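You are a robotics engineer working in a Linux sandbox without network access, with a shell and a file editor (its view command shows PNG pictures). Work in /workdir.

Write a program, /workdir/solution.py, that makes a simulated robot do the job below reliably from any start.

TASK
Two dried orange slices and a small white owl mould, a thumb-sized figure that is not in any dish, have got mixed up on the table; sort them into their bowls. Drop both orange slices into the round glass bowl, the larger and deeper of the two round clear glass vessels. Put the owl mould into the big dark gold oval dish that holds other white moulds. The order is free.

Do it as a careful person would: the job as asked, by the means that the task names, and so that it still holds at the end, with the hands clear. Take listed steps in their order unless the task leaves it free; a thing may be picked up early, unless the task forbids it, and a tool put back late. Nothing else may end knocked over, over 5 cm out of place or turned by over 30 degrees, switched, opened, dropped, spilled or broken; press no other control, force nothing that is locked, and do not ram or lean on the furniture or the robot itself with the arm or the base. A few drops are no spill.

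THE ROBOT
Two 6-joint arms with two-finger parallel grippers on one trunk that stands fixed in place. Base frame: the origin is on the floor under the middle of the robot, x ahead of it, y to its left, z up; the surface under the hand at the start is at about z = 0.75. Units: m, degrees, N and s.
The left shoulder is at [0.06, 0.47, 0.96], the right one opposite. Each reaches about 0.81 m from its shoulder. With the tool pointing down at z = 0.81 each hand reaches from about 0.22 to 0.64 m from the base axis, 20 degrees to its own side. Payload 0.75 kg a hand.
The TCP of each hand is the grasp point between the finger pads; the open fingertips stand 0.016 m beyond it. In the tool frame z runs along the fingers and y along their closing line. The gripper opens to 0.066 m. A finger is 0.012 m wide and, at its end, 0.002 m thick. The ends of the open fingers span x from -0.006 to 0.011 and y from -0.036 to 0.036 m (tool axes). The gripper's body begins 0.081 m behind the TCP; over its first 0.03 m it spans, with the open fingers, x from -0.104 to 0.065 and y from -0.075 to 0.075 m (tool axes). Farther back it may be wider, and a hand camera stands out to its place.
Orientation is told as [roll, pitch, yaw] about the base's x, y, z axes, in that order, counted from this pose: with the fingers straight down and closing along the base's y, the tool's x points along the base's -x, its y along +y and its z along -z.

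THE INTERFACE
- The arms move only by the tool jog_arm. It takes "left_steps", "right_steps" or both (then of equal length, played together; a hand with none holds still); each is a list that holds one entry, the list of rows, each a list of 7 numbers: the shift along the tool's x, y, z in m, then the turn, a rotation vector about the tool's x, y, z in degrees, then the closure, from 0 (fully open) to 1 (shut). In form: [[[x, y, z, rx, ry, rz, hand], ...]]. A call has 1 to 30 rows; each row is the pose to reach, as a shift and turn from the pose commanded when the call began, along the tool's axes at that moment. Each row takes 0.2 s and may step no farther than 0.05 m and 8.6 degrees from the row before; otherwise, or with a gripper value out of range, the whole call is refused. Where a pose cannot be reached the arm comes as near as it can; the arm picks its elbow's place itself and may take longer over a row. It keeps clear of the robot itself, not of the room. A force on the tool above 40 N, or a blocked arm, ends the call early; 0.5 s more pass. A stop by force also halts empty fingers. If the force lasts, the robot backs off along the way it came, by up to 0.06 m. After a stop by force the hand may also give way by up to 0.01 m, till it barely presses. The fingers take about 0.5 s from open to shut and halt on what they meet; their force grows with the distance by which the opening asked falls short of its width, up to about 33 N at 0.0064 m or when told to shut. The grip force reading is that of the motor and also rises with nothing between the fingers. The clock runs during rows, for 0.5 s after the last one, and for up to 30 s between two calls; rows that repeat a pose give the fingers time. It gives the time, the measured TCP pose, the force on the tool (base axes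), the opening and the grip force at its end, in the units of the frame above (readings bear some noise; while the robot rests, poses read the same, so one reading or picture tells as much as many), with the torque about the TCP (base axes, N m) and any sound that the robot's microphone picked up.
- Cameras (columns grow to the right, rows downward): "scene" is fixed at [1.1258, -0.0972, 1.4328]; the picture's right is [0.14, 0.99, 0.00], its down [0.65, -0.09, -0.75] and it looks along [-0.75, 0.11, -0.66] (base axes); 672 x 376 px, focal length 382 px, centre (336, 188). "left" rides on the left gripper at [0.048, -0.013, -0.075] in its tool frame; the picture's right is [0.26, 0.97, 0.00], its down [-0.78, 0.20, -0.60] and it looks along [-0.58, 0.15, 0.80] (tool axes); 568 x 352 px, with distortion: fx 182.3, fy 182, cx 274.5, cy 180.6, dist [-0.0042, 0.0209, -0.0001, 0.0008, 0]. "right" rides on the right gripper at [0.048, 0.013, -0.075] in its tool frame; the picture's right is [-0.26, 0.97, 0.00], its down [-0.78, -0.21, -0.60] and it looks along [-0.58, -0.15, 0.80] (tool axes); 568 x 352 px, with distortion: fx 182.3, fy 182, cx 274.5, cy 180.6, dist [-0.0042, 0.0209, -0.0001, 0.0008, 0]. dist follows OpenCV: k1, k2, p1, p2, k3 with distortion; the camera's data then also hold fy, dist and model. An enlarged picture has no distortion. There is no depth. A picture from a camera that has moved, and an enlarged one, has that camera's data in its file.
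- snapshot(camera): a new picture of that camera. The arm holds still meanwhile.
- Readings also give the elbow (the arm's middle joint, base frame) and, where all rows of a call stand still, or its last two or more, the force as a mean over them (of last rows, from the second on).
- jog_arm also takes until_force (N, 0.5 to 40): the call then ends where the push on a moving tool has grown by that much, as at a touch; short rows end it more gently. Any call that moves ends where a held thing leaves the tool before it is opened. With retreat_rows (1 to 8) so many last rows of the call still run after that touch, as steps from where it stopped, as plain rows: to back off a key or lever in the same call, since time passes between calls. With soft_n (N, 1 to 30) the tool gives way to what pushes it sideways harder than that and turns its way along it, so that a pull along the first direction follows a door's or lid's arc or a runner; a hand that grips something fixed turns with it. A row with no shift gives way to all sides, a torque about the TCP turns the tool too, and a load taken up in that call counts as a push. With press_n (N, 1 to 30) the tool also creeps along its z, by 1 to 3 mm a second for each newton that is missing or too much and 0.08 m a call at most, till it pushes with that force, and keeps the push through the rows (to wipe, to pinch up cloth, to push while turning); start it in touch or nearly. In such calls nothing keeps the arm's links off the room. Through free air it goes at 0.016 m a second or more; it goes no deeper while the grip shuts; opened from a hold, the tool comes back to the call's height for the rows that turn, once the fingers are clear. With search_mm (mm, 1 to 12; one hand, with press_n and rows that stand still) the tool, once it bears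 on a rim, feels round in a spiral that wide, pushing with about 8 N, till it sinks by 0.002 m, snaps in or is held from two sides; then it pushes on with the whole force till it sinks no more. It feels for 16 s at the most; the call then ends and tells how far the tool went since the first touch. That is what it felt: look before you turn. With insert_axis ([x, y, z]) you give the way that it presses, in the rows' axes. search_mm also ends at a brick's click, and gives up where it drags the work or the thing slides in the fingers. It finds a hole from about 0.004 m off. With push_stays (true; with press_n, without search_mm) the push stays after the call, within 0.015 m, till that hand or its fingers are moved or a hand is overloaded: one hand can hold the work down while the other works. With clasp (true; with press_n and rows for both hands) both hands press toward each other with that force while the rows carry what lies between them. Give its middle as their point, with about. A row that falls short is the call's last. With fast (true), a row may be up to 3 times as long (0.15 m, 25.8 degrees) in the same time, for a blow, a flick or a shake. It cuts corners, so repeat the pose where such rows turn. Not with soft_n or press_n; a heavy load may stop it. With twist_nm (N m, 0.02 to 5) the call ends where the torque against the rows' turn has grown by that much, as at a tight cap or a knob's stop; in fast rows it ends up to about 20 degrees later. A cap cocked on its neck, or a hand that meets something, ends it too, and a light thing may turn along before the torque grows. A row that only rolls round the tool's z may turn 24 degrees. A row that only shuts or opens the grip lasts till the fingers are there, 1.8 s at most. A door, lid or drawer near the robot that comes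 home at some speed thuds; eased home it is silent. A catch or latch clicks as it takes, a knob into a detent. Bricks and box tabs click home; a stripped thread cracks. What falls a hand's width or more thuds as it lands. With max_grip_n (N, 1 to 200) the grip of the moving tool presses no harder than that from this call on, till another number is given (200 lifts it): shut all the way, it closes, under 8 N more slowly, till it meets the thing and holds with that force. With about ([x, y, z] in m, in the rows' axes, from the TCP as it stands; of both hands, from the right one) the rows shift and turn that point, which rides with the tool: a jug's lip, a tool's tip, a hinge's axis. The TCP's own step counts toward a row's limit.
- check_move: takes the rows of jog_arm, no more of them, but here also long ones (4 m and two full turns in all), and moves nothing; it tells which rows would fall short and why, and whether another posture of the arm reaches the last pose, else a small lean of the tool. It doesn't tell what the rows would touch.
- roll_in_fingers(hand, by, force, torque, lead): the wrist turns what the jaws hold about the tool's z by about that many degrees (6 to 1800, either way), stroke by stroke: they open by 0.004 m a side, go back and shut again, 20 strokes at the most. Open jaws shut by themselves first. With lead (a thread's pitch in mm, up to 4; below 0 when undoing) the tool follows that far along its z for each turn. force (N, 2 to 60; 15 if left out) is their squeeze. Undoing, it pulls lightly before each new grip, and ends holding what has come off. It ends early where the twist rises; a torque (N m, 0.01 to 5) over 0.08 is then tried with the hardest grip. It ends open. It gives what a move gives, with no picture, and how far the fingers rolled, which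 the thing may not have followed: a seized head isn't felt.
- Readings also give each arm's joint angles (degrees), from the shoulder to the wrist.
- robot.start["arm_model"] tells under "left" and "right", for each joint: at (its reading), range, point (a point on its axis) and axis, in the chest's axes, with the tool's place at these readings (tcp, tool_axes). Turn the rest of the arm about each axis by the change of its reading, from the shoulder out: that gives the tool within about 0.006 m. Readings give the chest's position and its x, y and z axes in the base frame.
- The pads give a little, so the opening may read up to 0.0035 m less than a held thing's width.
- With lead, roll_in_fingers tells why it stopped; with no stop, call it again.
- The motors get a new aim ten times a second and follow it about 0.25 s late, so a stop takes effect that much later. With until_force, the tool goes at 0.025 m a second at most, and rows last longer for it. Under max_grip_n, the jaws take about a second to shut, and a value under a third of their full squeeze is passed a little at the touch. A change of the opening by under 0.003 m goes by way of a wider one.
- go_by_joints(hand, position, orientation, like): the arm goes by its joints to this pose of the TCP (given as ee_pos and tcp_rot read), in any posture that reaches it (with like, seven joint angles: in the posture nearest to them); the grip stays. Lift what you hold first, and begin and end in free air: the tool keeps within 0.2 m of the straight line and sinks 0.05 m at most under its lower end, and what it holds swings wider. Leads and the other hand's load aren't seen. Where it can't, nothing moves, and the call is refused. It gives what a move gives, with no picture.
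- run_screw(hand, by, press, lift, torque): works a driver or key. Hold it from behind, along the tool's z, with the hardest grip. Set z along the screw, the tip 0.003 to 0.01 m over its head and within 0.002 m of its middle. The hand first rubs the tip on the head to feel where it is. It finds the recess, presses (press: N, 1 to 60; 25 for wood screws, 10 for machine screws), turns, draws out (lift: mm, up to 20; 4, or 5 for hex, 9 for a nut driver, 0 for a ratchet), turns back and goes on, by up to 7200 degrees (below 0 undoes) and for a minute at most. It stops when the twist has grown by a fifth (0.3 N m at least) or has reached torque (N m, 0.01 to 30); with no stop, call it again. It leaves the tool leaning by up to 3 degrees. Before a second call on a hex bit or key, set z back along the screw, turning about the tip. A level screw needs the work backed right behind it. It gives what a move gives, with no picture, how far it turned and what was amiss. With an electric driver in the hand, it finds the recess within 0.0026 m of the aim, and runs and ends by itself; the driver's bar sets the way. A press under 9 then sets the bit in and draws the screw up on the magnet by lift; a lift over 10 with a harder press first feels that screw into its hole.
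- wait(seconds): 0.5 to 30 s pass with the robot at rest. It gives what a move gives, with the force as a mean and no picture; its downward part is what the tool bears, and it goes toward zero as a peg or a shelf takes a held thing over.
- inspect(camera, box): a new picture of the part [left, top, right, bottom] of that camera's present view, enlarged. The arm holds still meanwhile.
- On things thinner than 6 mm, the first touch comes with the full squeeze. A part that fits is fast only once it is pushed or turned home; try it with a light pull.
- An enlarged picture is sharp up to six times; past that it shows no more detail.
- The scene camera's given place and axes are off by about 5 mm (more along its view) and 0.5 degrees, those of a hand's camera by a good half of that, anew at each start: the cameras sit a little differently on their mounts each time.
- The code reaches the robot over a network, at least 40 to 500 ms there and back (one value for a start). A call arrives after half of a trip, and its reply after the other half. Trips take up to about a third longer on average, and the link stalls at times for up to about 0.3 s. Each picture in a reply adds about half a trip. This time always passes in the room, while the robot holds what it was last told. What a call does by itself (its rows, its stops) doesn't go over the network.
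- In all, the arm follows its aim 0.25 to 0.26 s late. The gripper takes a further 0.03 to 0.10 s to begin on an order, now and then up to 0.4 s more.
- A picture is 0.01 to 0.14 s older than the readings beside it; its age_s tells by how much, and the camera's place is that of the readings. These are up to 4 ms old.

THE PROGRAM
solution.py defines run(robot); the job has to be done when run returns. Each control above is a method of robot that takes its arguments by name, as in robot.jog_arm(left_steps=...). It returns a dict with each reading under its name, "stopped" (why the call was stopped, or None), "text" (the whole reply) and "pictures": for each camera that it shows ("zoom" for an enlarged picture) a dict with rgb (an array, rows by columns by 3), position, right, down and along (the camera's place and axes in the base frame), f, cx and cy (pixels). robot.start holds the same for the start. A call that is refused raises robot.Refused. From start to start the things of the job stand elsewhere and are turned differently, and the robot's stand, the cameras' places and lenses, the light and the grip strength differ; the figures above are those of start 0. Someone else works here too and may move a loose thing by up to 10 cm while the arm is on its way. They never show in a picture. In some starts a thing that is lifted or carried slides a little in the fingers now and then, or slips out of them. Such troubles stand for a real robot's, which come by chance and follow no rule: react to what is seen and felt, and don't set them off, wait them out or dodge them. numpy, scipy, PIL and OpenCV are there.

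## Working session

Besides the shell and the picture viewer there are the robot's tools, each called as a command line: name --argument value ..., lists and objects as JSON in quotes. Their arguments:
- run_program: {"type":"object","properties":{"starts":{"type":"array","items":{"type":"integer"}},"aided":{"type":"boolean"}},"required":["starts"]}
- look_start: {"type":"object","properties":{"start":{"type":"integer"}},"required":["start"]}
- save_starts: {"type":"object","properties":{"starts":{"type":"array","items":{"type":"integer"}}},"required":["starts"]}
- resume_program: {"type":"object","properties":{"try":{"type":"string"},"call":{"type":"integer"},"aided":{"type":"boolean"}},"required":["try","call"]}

Start 0 reads:
time_s: 0.0
left_ee_pos: [0.3285, 0.1334, 1.041]
left_tcp_rot: [0.5, 0.4, 0.0]
left_ft_force: [0.3, -0.7, 0.2]
left_torque: [0.04, 0.0, 0.0]
left_gripper_width: 0.0662
left_gripper_force: 0.1
left_joint angles: [51.4, 14.6, 0.0, 74.4, 0.0, 91.8, 51.3]
left_elbow: [0.1424, 0.3649, 1.2345]
right_ee_pos: [0.4212, -0.2391, 1.0086]
right_tcp_rot: [-0.5, 0.6, 0.0]
right_ft_force: [-0.5, -0.4, 0.1]
right_torque: [0.02, 0.0, 0.02]
right_gripper_width: 0.066
right_gripper_force: 0.0
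right_joint angles: [32.6, 14.5, 0.0, 80.7, 0.0, 85.6, 32.6]
right_elbow: [0.1722, -0.3988, 1.2343]
chest position: [-0.0001, -0.0001, 0.9601]
chest axes: [[1.0, 0.0, 0.0], [0.0, 1.0, 0.0], [0.0, 0.0, 1.0]]
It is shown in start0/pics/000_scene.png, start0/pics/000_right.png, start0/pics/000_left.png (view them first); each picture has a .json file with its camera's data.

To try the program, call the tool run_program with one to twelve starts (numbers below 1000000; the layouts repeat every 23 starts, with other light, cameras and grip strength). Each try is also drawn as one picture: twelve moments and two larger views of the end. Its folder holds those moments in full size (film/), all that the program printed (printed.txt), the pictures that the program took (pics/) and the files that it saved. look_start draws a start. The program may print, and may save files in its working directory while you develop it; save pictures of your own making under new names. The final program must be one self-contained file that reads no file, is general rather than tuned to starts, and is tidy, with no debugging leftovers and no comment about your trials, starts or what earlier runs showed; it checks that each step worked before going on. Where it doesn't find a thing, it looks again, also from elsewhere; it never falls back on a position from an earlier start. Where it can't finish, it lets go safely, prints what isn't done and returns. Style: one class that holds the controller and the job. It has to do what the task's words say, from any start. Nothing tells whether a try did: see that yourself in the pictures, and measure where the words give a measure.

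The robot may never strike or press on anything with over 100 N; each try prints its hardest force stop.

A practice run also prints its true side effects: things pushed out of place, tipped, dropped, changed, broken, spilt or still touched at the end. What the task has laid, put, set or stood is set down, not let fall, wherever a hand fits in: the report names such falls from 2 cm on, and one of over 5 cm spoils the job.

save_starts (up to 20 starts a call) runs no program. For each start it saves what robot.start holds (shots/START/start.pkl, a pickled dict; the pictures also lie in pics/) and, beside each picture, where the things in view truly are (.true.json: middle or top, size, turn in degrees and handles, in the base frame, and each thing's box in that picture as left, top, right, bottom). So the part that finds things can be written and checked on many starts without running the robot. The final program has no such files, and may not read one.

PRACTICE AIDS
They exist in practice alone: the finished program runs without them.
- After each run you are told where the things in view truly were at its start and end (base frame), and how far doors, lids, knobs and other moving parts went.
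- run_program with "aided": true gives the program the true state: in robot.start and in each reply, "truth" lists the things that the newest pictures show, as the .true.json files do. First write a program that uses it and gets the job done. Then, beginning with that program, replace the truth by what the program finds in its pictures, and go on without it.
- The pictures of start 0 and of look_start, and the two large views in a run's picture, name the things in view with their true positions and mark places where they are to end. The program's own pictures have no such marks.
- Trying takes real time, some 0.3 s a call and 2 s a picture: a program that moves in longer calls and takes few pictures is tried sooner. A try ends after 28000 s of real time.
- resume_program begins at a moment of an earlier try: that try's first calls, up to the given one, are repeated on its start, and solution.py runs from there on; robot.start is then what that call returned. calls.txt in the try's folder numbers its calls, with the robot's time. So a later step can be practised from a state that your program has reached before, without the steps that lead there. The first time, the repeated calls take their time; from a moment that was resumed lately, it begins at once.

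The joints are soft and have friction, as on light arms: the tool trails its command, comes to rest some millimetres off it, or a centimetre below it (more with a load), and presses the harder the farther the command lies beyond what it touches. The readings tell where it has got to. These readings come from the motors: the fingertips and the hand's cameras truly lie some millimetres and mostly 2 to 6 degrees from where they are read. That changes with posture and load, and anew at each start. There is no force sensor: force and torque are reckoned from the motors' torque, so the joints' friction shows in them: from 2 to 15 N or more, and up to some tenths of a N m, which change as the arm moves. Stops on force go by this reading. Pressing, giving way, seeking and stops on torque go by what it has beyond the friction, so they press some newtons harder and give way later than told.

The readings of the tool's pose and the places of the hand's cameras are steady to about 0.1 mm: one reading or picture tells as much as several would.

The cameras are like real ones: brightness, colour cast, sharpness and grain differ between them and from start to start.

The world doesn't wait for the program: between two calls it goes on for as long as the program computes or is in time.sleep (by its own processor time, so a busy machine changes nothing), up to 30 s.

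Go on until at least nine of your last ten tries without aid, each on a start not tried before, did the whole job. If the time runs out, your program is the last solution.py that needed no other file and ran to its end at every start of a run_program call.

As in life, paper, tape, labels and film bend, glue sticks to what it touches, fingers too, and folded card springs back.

```bash
cd /workdir; ls -laR . | head -50; cat start0/pics/*.json; nproc; free -g; python3 -c "import cv2, scipy, numpy; print(cv2.__version__, scipy.__version__, numpy.__version__)"; python3 --version; pip list 2>/dev/null
```

```text
.:
total 16
drwxr-xr-x  4 agent agent 4096 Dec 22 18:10 .
drwxr-xr-x 22 root  root  4096 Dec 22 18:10 ..
drwxr-xr-x  2 agent agent 4096 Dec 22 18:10 pics
drwxr-xr-x  3 agent agent 4096 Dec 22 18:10 start0

./pics:
total 8
drwxr-xr-x 2 agent agent 4096 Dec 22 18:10 .
drwxr-xr-x 4 agent agent 4096 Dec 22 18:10 ..

./start0:
total 12
drwxr-xr-x 3 agent agent 4096 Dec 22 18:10 .
drwxr-xr-x 4 agent agent 4096 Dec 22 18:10 ..
drwxr-xr-x 2 agent agent 4096 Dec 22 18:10 pics

./start0/pics:
total 960
drwxr-xr-x 2 agent agent   4096 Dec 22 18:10 .
drwxr-xr-x 3 agent agent   4096 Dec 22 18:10 ..
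-rw-r--r-- 1 agent agent    276 Jan  1  1970 000_left.json
-rw-r--r-- 1 agent agent 295355 Jan  1  1970 000_left.png
-rw-r--r-- 1 agent agent    279 Jan  1  1970 000_right.json
-rw-r--r-- 1 agent agent 279759 Jan  1  1970 000_right.png
-rw-r--r-- 1 agent agent    197 Jan  1  1970 000_scene.json
-rw-r--r-- 1 agent agent 378579 Jan  1  1970 000_scene.png
{"position": [0.2811, 0.1196, 1.115], "right": [-0.2551, 0.9668, 0.0118], "down": [0.7805, 0.1987, 0.5927], "along": [0.5708, 0.1604, -0.8053], "f": 182.3, "cx": 274.5, "cy": 180.6, "fy": 182.0, "dist": [-0.0042, 0.0209, -0.0001, 0.0008, 0], "model": "radial", "age_s": 0.017}{"position": [0.3735, -0.2262, 1.0835], "right": [0.2559, 0.9666, -0.0104], "down": [0.7823, -0.2007, 0.5897], "along": [0.5679, -0.159, -0.8076], "f": 182.3, "cx": 274.5, "cy": 180.6, "fy": 182.0, "dist": [-0.0042, 0.0209, -0.0001, 0.0008, 0], "model": "radial", "age_s": 0.023}{"position": [1.1258, -0.0972, 1.4328], "right": [0.1441, 0.9896, 0.0], "down": [0.6491, -0.0945, -0.7548], "along": [-0.7469, 0.1087, -0.656], "f": 381.5, "cx": 336.0, "cy": 188.0, "age_s": 0.023}2
               total        used        free      shared  buff/cache   available
Mem:               3           0           3           0           0           3
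Swap:              0           0           0
4.12.0 1.16.1 2.3.5
Python 3.13.15
```

View /workdir/start0/pics/000_scene.png

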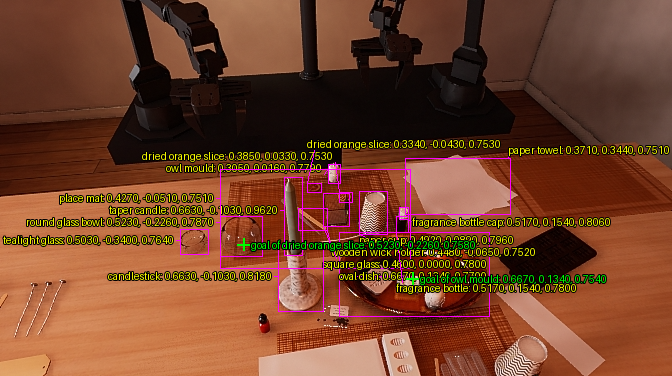

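View /workdir/start0/pics/000_left.png

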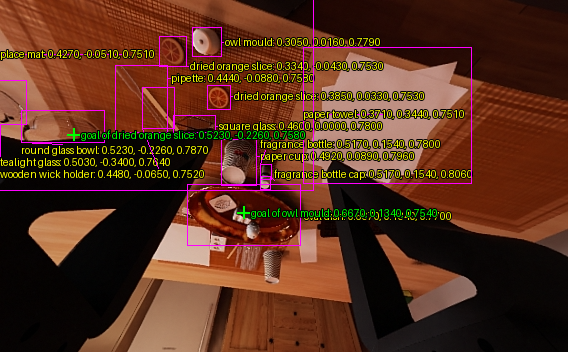

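View /workdir/start0/pics/000_right.png

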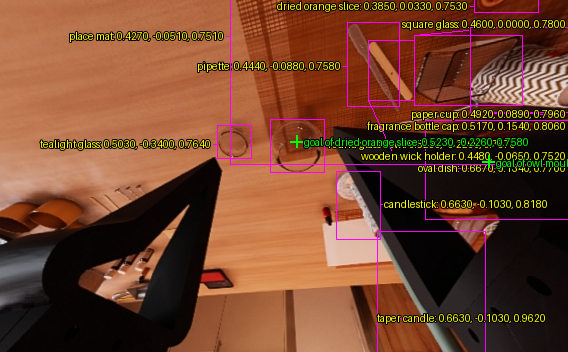

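save_starts --starts '[0,1,2,3,4,5,6,7,8,9,10,11,12,13,14,15,16,17,18,19]'

```text
shots/0: start.pkl, pics/000_scene.true.json, pics/000_right.true.json, pics/000_left.true.json
shots/1: start.pkl, pics/000_scene.true.json, pics/000_right.true.json, pics/000_left.true.json
shots/2: start.pkl, pics/000_scene.true.json, pics/000_right.true.json, pics/000_left.true.json
shots/3: start.pkl, pics/000_scene.true.json, pics/000_right.true.json, pics/000_left.true.json
shots/4: start.pkl, pics/000_scene.true.json, pics/000_right.true.json, pics/000_left.true.json
shots/5: start.pkl, pics/000_scene.true.json, pics/000_right.true.json, pics/000_left.true.json
shots/6: start.pkl, pics/000_scene.true.json, pics/000_right.true.json, pics/000_left.true.json
shots/7: start.pkl, pics/000_scene.true.json, pics/000_right.true.json, pics/000_left.true.json
shots/8: start.pkl, pics/000_scene.true.json, pics/000_right.true.json, pics/000_left.true.json
shots/9: start.pkl, pics/000_scene.true.json, pics/000_right.true.json, pics/000_left.true.json
shots/10: start.pkl, pics/000_scene.true.json, pics/000_right.true.json, pics/000_left.true.json
shots/11: start.pkl, pics/000_scene.true.json, pics/000_right.true.json, pics/000_left.true.json
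shots/12: start.pkl, pics/000_scene.true.json, pics/000_right.true.json, pics/000_left.true.json
shots/13: start.pkl, pics/000_scene.true.json, pics/000_right.true.json, pics/000_left.true.json
shots/14: start.pkl, pics/000_scene.true.json, pics/000_right.true.json, pics/000_left.true.json
shots/15: start.pkl, pics/000_scene.true.json, pics/000_right.true.json, pics/000_left.true.json
shots/16: start.pkl, pics/000_scene.true.json, pics/000_right.true.json, pics/000_left.true.json
shots/17: start.pkl, pics/000_scene.true.json, pics/000_right.true.json, pics/000_left.true.json
shots/18: start.pkl, pics/000_scene.true.json, pics/000_right.true.json, pics/000_left.true.json
shots/19: start.pkl, pics/000_scene.true.json, pics/000_right.true.json, pics/000_left.true.json
```

```bash
cd /workdir; ls shots/0 shots/0/pics; cat shots/0/pics/000_scene.true.json; echo; python3 -c "
import pickle
s=pickle.load(open('shots/0/start.pkl','rb'))
for k,v in s.items():
    if k=='pictures':
        for c,p in v.items(): print(c,{a:(b if a!='rgb' else b.shape) for a,b in p.items()})
    else: print(k,':',v)
"
```

```text
shots/0:
pics
start.pkl

shots/0/pics:
000_left.json
000_left.png
000_left.true.json
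000_right.json
000_right.png
000_right.true.json
000_scene.json
000_scene.png
000_scene.true.json
{"time_s": 0.0, "things": [{"name": "owl mould", "centre": [0.305, 0.016, 0.779], "size": [0.03, 0.03, 0.056], "yaw": -7.0, "tilt": 0, "foot_top_z": [0.751, 0.807], "box": [328, 164, 340, 183]}, {"name": "oval dish", "centre": [0.667, 0.134, 0.77], "size": [0.309, 0.213, 0.04], "yaw": -100.0, "tilt": 0, "foot_top_z": [0.75, 0.79], "box": [339, 232, 489, 316]}, {"name": "dried orange slice", "centre": [0.385, 0.033, 0.753], "size": [0.041, 0.041, 0.004], "yaw": -4.0, "tilt": 0, "foot_top_z": [0.751, 0.755], "box": [339, 192, 352, 202]}, {"name": "round glass bowl", "centre": [0.523, -0.226, 0.787], "size": [0.092, 0.092, 0.072], "yaw": 76.0, "tilt": 0, "foot_top_z": [0.751, 0.823], "box": [220, 216, 262, 256]}, {"name": "dried orange slice", "centre": [0.334, -0.043, 0.753], "size": [0.038, 0.038, 0.004], "yaw": 176.0, "tilt": 0, "foot_top_z": [0.751, 0.755], "box": [307, 183, 321, 192]}, {"name": "tealight glass", "centre": [0.503, -0.34, 0.764], "size": [0.061, 0.059, 0.028], "yaw": -90.0, "tilt": 0, "foot_top_z": [0.75, 0.778], "box": [180, 229, 208, 254]}, {"name": "taper candle", "centre": [0.663, -0.103, 0.962], "size": [0.021, 0.021, 0.199], "yaw": -90.0, "tilt": 0, "foot_top_z": [0.862, 1.061], "box": [284, 177, 302, 255]}, {"name": "pipette", "centre": [0.444, -0.088, 0.758], "size": [0.158, 0.012, 0.013], "yaw": 33.0, "tilt": 0, "foot_top_z": [0.751, 0.765]}, {"name": "paper cup", "centre": [0.492, 0.089, 0.796], "size": [0.067, 0.067, 0.089], "yaw": 108.0, "tilt": 180, "foot_top_z": [0.751, 0.841], "box": [359, 191, 387, 234]}, {"name": "fragrance bottle cap", "centre": [0.517, 0.154, 0.806], "size": [0.021, 0.021, 0.018], "yaw": -98.0, "tilt": 0, "foot_top_z": [0.798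, 0.815], "box": [399, 207, 408, 219]}, {"name": "wooden wick holder", "centre": [0.448, -0.065, 0.752], "size": [0.116, 0.01, 0.002], "yaw": 38.0, "tilt": 0, "foot_top_z": [0.751, 0.753], "box": [298, 208, 327, 230]}, {"name": "place mat", "centre": [0.427, -0.051, 0.751], "size": [0.45, 0.3, 0.001], "yaw": -90.0, "tilt": 0, "foot_top_z": [0.75, 0.751], "box": [220, 169, 410, 268]}, {"name": "square glass", "centre": [0.46, 0.0, 0.78], "size": [0.059, 0.059, 0.058], "yaw": -93.0, "tilt": 0, "foot_top_z": [0.751, 0.809], "box": [323, 193, 349, 226]}, {"name": "fragrance bottle", "centre": [0.517, 0.154, 0.78], "size": [0.024, 0.024, 0.058], "yaw": -98.0, "tilt": 0, "foot_top_z": [0.751, 0.809], "box": [396, 216, 408, 232]}, {"name": "candlestick", "centre": [0.663, -0.103, 0.818], "size": [0.093, 0.093, 0.137], "yaw": -60.0, "tilt": 0, "foot_top_z": [0.75, 0.887], "box": [278, 244, 323, 311]}, {"name": "paper towel", "centre": [0.371, 0.344, 0.751], "corners": [[0.478, 0.231, 0.753], [0.48, 0.456, 0.757], [0.264, 0.458, 0.754], [0.262, 0.233, 0.754]], "top_z": 0.757, "own_corners": [[0.262, 0.233, 0.754], [0.478, 0.231, 0.753], [0.48, 0.456, 0.757], [0.264, 0.458, 0.754]], "lies_open": 1.0, "box": [405, 158, 510, 214]}]}
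stopped : None
text : time_s: 0.0
left_ee_pos: [0.3285, 0.1334, 1.041]
left_tcp_rot: [0.5, 0.4, 0.0]
left_ft_force: [0.3, -0.7, 0.2]
left_torque: [0.04, 0.0, 0.0]
left_gripper_width: 0.0662
left_gripper_force: 0.1
left_joint angles: [51.4, 14.6, 0.0, 74.4, 0.0, 91.8, 51.3]
left_elbow: [0.1424, 0.3649, 1.2345]
right_ee_pos: [0.4212, -0.2391, 1.0086]
right_tcp_rot: [-0.5, 0.6, 0.0]
right_ft_force: [-0.5, -0.4, 0.1]
right_torque: [0.02, 0.0, 0.02]
right_gripper_width: 0.066
right_gripper_force: 0.0
right_joint angles: [32.6, 14.5, 0.0, 80.7, 0.0, 85.6, 32.6]
right_elbow: [0.1722, -0.3988, 1.2343]
chest position: [-0.0001, -0.0001, 0.9601]
chest axes: [[1.0, 0.0, 0.0], [0.0, 1.0, 0.0], [0.0, 0.0, 1.0]]
time_s : 0.0
left_ee_pos : [0.3285, 0.1334, 1.041]
left_tcp_rot : [0.5, 0.4, 0.0]
left_ft_force : [0.3, -0.7, 0.2]
left_torque : [0.04, 0.0, 0.0]
left_gripper_width : 0.0662
left_gripper_force : 0.1
left_joint angles : [51.4, 14.6, 0.0, 74.4, 0.0, 91.8, 51.3]
left_elbow : [0.1424, 0.3649, 1.2345]
right_ee_pos : [0.4212, -0.2391, 1.0086]
right_tcp_rot : [-0.5, 0.6, 0.0]
right_ft_force : [-0.5, -0.4, 0.1]
right_torque : [0.02, 0.0, 0.02]
right_gripper_width : 0.066
right_gripper_force : 0.0
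right_joint angles : [32.6, 14.5, 0.0, 80.7, 0.0, 85.6, 32.6]
right_elbow : [0.1722, -0.3988, 1.2343]
chest position : [-0.0001, -0.0001, 0.9601]
chest axes : [[1.0, 0.0, 0.0], [0.0, 1.0, 0.0], [0.0, 0.0, 1.0]]
scene {'position': array([ 1.1258, -0.0972,  1.4328]), 'right': array([0.1441, 0.9896, 0.    ]), 'down': array([ 0.6491, -0.0945, -0.7548]), 'along': array([-0.7469,  0.1087, -0.656 ]), 'f': 381.5, 'cx': 336.0, 'cy': 188.0, 'age_s': 0.023, 'rgb': (376, 672, 3)}
right {'position': array([ 0.3735, -0.2262,  1.0835]), 'right': array([ 0.2559,  0.9666, -0.0104]), 'down': array([ 0.7823, -0.2007,  0.5897]), 'along': array([ 0.5679, -0.159 , -0.8076]), 'f': 182.3, 'cx': 274.5, 'cy': 180.6, 'fy': 182.0, 'dist': array([-0.0042,  0.0209, -0.0001,  0.0008,  0.    ]), 'model': 'radial', 'age_s': 0.023, 'rgb': (352, 568, 3)}
left {'position': array([0.2811, 0.1196, 1.115 ]), 'right': array([-0.2551,  0.9668,  0.0118]), 'down': array([0.7805, 0.1987, 0.5927]), 'along': array([ 0.5708,  0.1604, -0.8053]), 'f': 182.3, 'cx': 274.5, 'cy': 180.6, 'fy': 182.0, 'dist': array([-0.0042,  0.0209, -0.0001,  0.0008,  0.    ]), 'model': 'radial', 'age_s': 0.017, 'rgb': (352, 568, 3)}
arm_model : {'left': {'at': [51.43, 14.58, 0.0, 74.35, 0.02, 91.78, 51.34], 'range': [[-175.0, 175.0], [-104.0, 70.0], [0.0, 0.0], [2.0, 178.0], [-175.0, 175.0], [-105.0, 126.0], [-175.0, 175.0]], 'point': [[0.06, 0.47, -0.048], [0.06, 0.47, 0.0], [0.06, 0.47, 0.0], [0.143, 0.3659, 0.2754], [0.2677, 0.2096, 0.2791], [0.33, 0.1314, 0.281], [0.3292, 0.1324, 0.1762]], 'axis': [[0.0, 0.0, -1.0], [0.7818, 0.6235, 0.0], [0.0, 0.0, 0.0], [0.7818, 0.6235, 0.0], [-0.6234, 0.7817, -0.0187], [0.7818, 0.6235, -0.0003], [0.008, -0.0095, 0.9999]], 'slides': [False, False, False, False, False, False, False], 'tcp': [0.3285,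 0.1333, 0.0812], 'tool_axes': [[-1.0, 0.0007, 0.0072], [0.0008, 1.0, 0.0095], [-0.0072, 0.0095, -0.9999]]}, 'right': {'at': [32.61, 14.46, 0.0, 80.74, -0.04, 85.63, 32.57], 'range': [[-175.0, 175.0], [-104.0, 70.0], [0.0, 0.0], [2.0, 178.0], [-175.0, 175.0], [-105.0, 126.0], [-175.0, 175.0]], 'point': [[0.06, -0.47, -0.0481], [0.06, -0.47, 0.0], [0.06, -0.47, 0.0], [0.1717, -0.3986, 0.2756], [0.3394, -0.2912, 0.2575], [0.4233, -0.2375, 0.2485], [0.4221, -0.2384, 0.1437]], 'axis': [[0.0, 0.0, 1.0], [-0.539, 0.8423, 0.0], [0.0, 0.0, 0.0], [-0.539, 0.8423, 0.0], [0.8389, 0.5367, -0.0906], [-0.539, 0.8423, -0.0007], [-0.0118, -0.0084, -0.9999]], 'slides': [False, False, False, False, False, False, False], 'tcp': [0.4211, -0.2392, 0.0487], 'tool_axes': [[-0.9999, 0.0001, 0.011], [0.0, 1.0, -0.0084], [-0.011, -0.0084, -0.9999]]}}
```

save_starts --starts '[20,21,22,23,24,25,26,27,28,29,30,31,32,33,34,35,36,37,38,39]'

```text
shots/20: start.pkl, pics/000_scene.true.json, pics/000_right.true.json, pics/000_left.true.json
shots/21: start.pkl, pics/000_scene.true.json, pics/000_right.true.json, pics/000_left.true.json
shots/22: start.pkl, pics/000_scene.true.json, pics/000_right.true.json, pics/000_left.true.json
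shots/23: start.pkl, pics/000_scene.true.json, pics/000_right.true.json, pics/000_left.true.json
shots/24: start.pkl, pics/000_scene.true.json, pics/000_right.true.json, pics/000_left.true.json
shots/25: start.pkl, pics/000_scene.true.json, pics/000_right.true.json, pics/000_left.true.json
shots/26: start.pkl, pics/000_scene.true.json, pics/000_right.true.json, pics/000_left.true.json
shots/27: start.pkl, pics/000_scene.true.json, pics/000_right.true.json, pics/000_left.true.json
shots/28: start.pkl, pics/000_scene.true.json, pics/000_right.true.json, pics/000_left.true.json
shots/29: start.pkl, pics/000_scene.true.json, pics/000_right.true.json, pics/000_left.true.json
shots/30: start.pkl, pics/000_scene.true.json, pics/000_right.true.json, pics/000_left.true.json
shots/31: start.pkl, pics/000_scene.true.json, pics/000_right.true.json, pics/000_left.true.json
shots/32: start.pkl, pics/000_scene.true.json, pics/000_right.true.json, pics/000_left.true.json
shots/33: start.pkl, pics/000_scene.true.json, pics/000_right.true.json, pics/000_left.true.json
shots/34: start.pkl, pics/000_scene.true.json, pics/000_right.true.json, pics/000_left.true.json
shots/35: start.pkl, pics/000_scene.true.json, pics/000_right.true.json, pics/000_left.true.json
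shots/36: start.pkl, pics/000_scene.true.json, pics/000_right.true.json, pics/000_left.true.json
shots/37: start.pkl, pics/000_scene.true.json, pics/000_right.true.json, pics/000_left.true.json
shots/38: start.pkl, pics/000_scene.true.json, pics/000_right.true.json, pics/000_left.true.json
shots/39: start.pkl, pics/000_scene.true.json, pics/000_right.true.json, pics/000_left.true.json
```

```bash
cd /workdir; mkdir -p dev; cat > dev/mont.py <<'E'
import sys,pickle,numpy as np,cv2
def mont(ims,cols):
    h,w=ims[0].shape[:2]
    rows=(len(ims)+cols-1)//cols
    M=np.zeros((rows*h,cols*w,3),np.uint8)
    for i,im in enumerate(ims): M[i//cols*h:i//cols*h+h,i%cols*w:i%cols*w+w]=im
    return M
if __name__=='__main__':
    cam=sys.argv[1]; ss=list(map(int,sys.argv[3:]))
    ims=[]
    for s in ss:
        im=pickle.load(open(f'shots/{s}/start.pkl','rb'))['pictures'][cam]['rgb'][:,:,::-1].copy()
        cv2.putText(im,str(s),(5,20),0,0.7,(0,255,0),2); ims.append(im)
    cv2.imwrite(sys.argv[2],mont(ims,3))
E
python3 dev/mont.py scene dev/m1.png 0 1 2 3 4 5 6 7 8 9 10 11; python3 dev/mont.py scene dev/m2.png 12 13 14 15 16 17 18 19 20 21 22 23
python3 - <<'E'
import json,glob,pickle
for s in range(26):
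    T={}
    th=[]
    for c in ['scene','left','right']:
        for t in json.load(open(f'shots/{s}/pics/000_{c}.true.json'))['things']:
            k=(t['name'],tuple(t['centre']))
            if k not in T: T[k]=t
    st=pickle.load(open(f'shots/{s}/start.pkl','rb'))
    o=[]
    for k,t in sorted(T.items()):
        if k[0] in('owl mould','oval dish','dried orange slice','round glass bowl','tealight glass','taper candle'):
            o.append(f"{k[0][:4]}({k[1][0]:.2f},{k[1][1]:.2f},{k[1][2]:.3f})")
    print(s,' '.join(o))
E
```

```text
0 drie(0.33,-0.04,0.753) drie(0.39,0.03,0.753) oval(0.67,0.13,0.770) owl (0.30,0.02,0.779) roun(0.52,-0.23,0.787) tape(0.66,-0.10,0.962) teal(0.50,-0.34,0.764)
1 drie(0.39,-0.03,0.753) drie(0.46,-0.04,0.753) oval(0.59,0.28,0.770) owl (0.32,0.04,0.779) roun(0.61,-0.21,0.787)
2 drie(0.25,-0.07,0.753) drie(0.25,-0.14,0.753) oval(0.62,0.08,0.770) owl (0.24,0.05,0.779) roun(0.46,-0.27,0.787) tape(0.61,-0.15,0.962) teal(0.45,-0.39,0.764)
3 drie(0.31,-0.05,0.753) drie(0.33,0.02,0.753) oval(0.67,0.18,0.770) owl (0.37,0.11,0.779) roun(0.34,-0.17,0.787) tape(0.66,-0.05,0.962) teal(0.50,-0.29,0.764)
4 drie(0.23,-0.13,0.753) drie(0.29,0.02,0.753) oval(0.57,0.13,0.770) owl (0.22,0.15,0.779) roun(0.28,-0.23,0.787) tape(0.56,-0.10,0.962)
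5 drie(0.28,-0.07,0.753) drie(0.32,0.09,0.753) oval(0.62,0.18,0.770) owl (0.26,0.17,0.779) roun(0.30,-0.17,0.787) tape(0.61,-0.05,0.962) teal(0.45,-0.29,0.764)
6 drie(0.31,-0.07,0.753) drie(0.32,0.07,0.753) oval(0.67,0.18,0.770) owl (0.40,0.20,0.779) roun(0.40,-0.18,0.787) tape(0.66,-0.05,0.962) teal(0.50,-0.29,0.764)
7 drie(0.30,-0.05,0.753) drie(0.30,0.20,0.753) oval(0.67,0.18,0.770) owl (0.40,0.17,0.779) roun(0.34,-0.16,0.787) tape(0.66,-0.05,0.962)
8 drie(0.36,-0.05,0.753) drie(0.46,0.18,0.753) oval(0.72,0.18,0.770) owl (0.52,0.24,0.778) roun(0.41,-0.16,0.787) tape(0.71,-0.05,0.962) teal(0.55,-0.29,0.764)
9 drie(0.34,-0.21,0.753) drie(0.40,0.07,0.753) oval(0.67,0.13,0.770) owl (0.41,0.13,0.779) roun(0.52,-0.23,0.787) tape(0.66,-0.10,0.962) teal(0.50,-0.34,0.764)
10 drie(0.33,0.03,0.753) drie(0.34,-0.15,0.753) oval(0.67,0.13,0.770) owl (0.34,0.13,0.779) roun(0.39,-0.33,0.786) tape(0.66,-0.10,0.962) teal(0.50,-0.34,0.764)
11 drie(0.26,0.02,0.753) drie(0.27,-0.10,0.753) oval(0.62,0.13,0.770) owl (0.41,0.16,0.779) roun(0.32,-0.20,0.787) tape(0.61,-0.10,0.962)
12 drie(0.31,0.01,0.753) drie(0.31,-0.06,0.753) oval(0.67,0.13,0.770) owl (0.37,0.03,0.779) roun(0.41,-0.32,0.786) tape(0.66,-0.10,0.962) teal(0.50,-0.34,0.764)
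13 drie(0.26,-0.12,0.753) drie(0.28,-0.00,0.753) oval(0.62,0.13,0.770) owl (0.31,0.15,0.779) roun(0.40,-0.23,0.787) tape(0.61,-0.10,0.962)
14 drie(0.26,-0.06,0.753) drie(0.28,-0.15,0.753) oval(0.62,0.13,0.770) owl (0.31,0.08,0.779) roun(0.42,-0.21,0.787) tape(0.61,-0.10,0.962)
15 drie(0.31,-0.02,0.753) drie(0.34,-0.20,0.753) oval(0.67,0.13,0.770) owl (0.30,0.05,0.779) roun(0.51,-0.23,0.787) tape(0.66,-0.10,0.962) teal(0.50,-0.34,0.764)
16 drie(0.33,-0.03,0.753) drie(0.35,0.07,0.753) oval(0.67,0.13,0.770) owl (0.35,0.14,0.779) roun(0.45,-0.23,0.787) tape(0.66,-0.10,0.962)
17 drie(0.30,-0.03,0.753) drie(0.33,-0.13,0.753) oval(0.67,0.13,0.770) owl (0.29,0.06,0.779) roun(0.45,-0.23,0.787) tape(0.66,-0.10,0.962) teal(0.50,-0.34,0.764)
18 drie(0.30,-0.00,0.753) drie(0.35,0.10,0.753) oval(0.67,0.13,0.770) owl (0.36,0.15,0.779) roun(0.52,-0.22,0.787) tape(0.66,-0.10,0.962)
19 drie(0.25,-0.10,0.753) drie(0.28,-0.04,0.753) oval(0.62,0.13,0.770) owl (0.32,0.12,0.779) roun(0.31,-0.21,0.787) tape(0.61,-0.10,0.962) teal(0.45,-0.34,0.764)
20 drie(0.25,-0.18,0.753) drie(0.34,0.10,0.753) oval(0.62,0.13,0.770) owl (0.21,0.15,0.778) roun(0.41,-0.22,0.787) tape(0.61,-0.10,0.962) teal(0.45,-0.34,0.764)
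21 drie(0.32,0.03,0.753) drie(0.34,-0.09,0.753) oval(0.67,0.13,0.770) owl (0.39,0.15,0.779) roun(0.50,-0.22,0.787) tape(0.66,-0.10,0.962)
22 drie(0.31,-0.08,0.753) drie(0.33,0.01,0.753) oval(0.67,0.13,0.770) owl (0.33,0.08,0.779) roun(0.36,-0.22,0.787) tape(0.66,-0.10,0.962)
23 drie(0.33,-0.04,0.753) drie(0.39,0.03,0.753) oval(0.67,0.13,0.770) owl (0.30,0.02,0.779) roun(0.52,-0.23,0.787) tape(0.66,-0.10,0.962)
24 drie(0.39,-0.03,0.753) drie(0.46,-0.04,0.753) oval(0.59,0.28,0.770) owl (0.32,0.04,0.779) roun(0.61,-0.21,0.787)
25 drie(0.25,-0.07,0.753) drie(0.25,-0.14,0.753) oval(0.62,0.08,0.770) owl (0.24,0.05,0.779) roun(0.46,-0.27,0.787) tape(0.61,-0.15,0.962)
```

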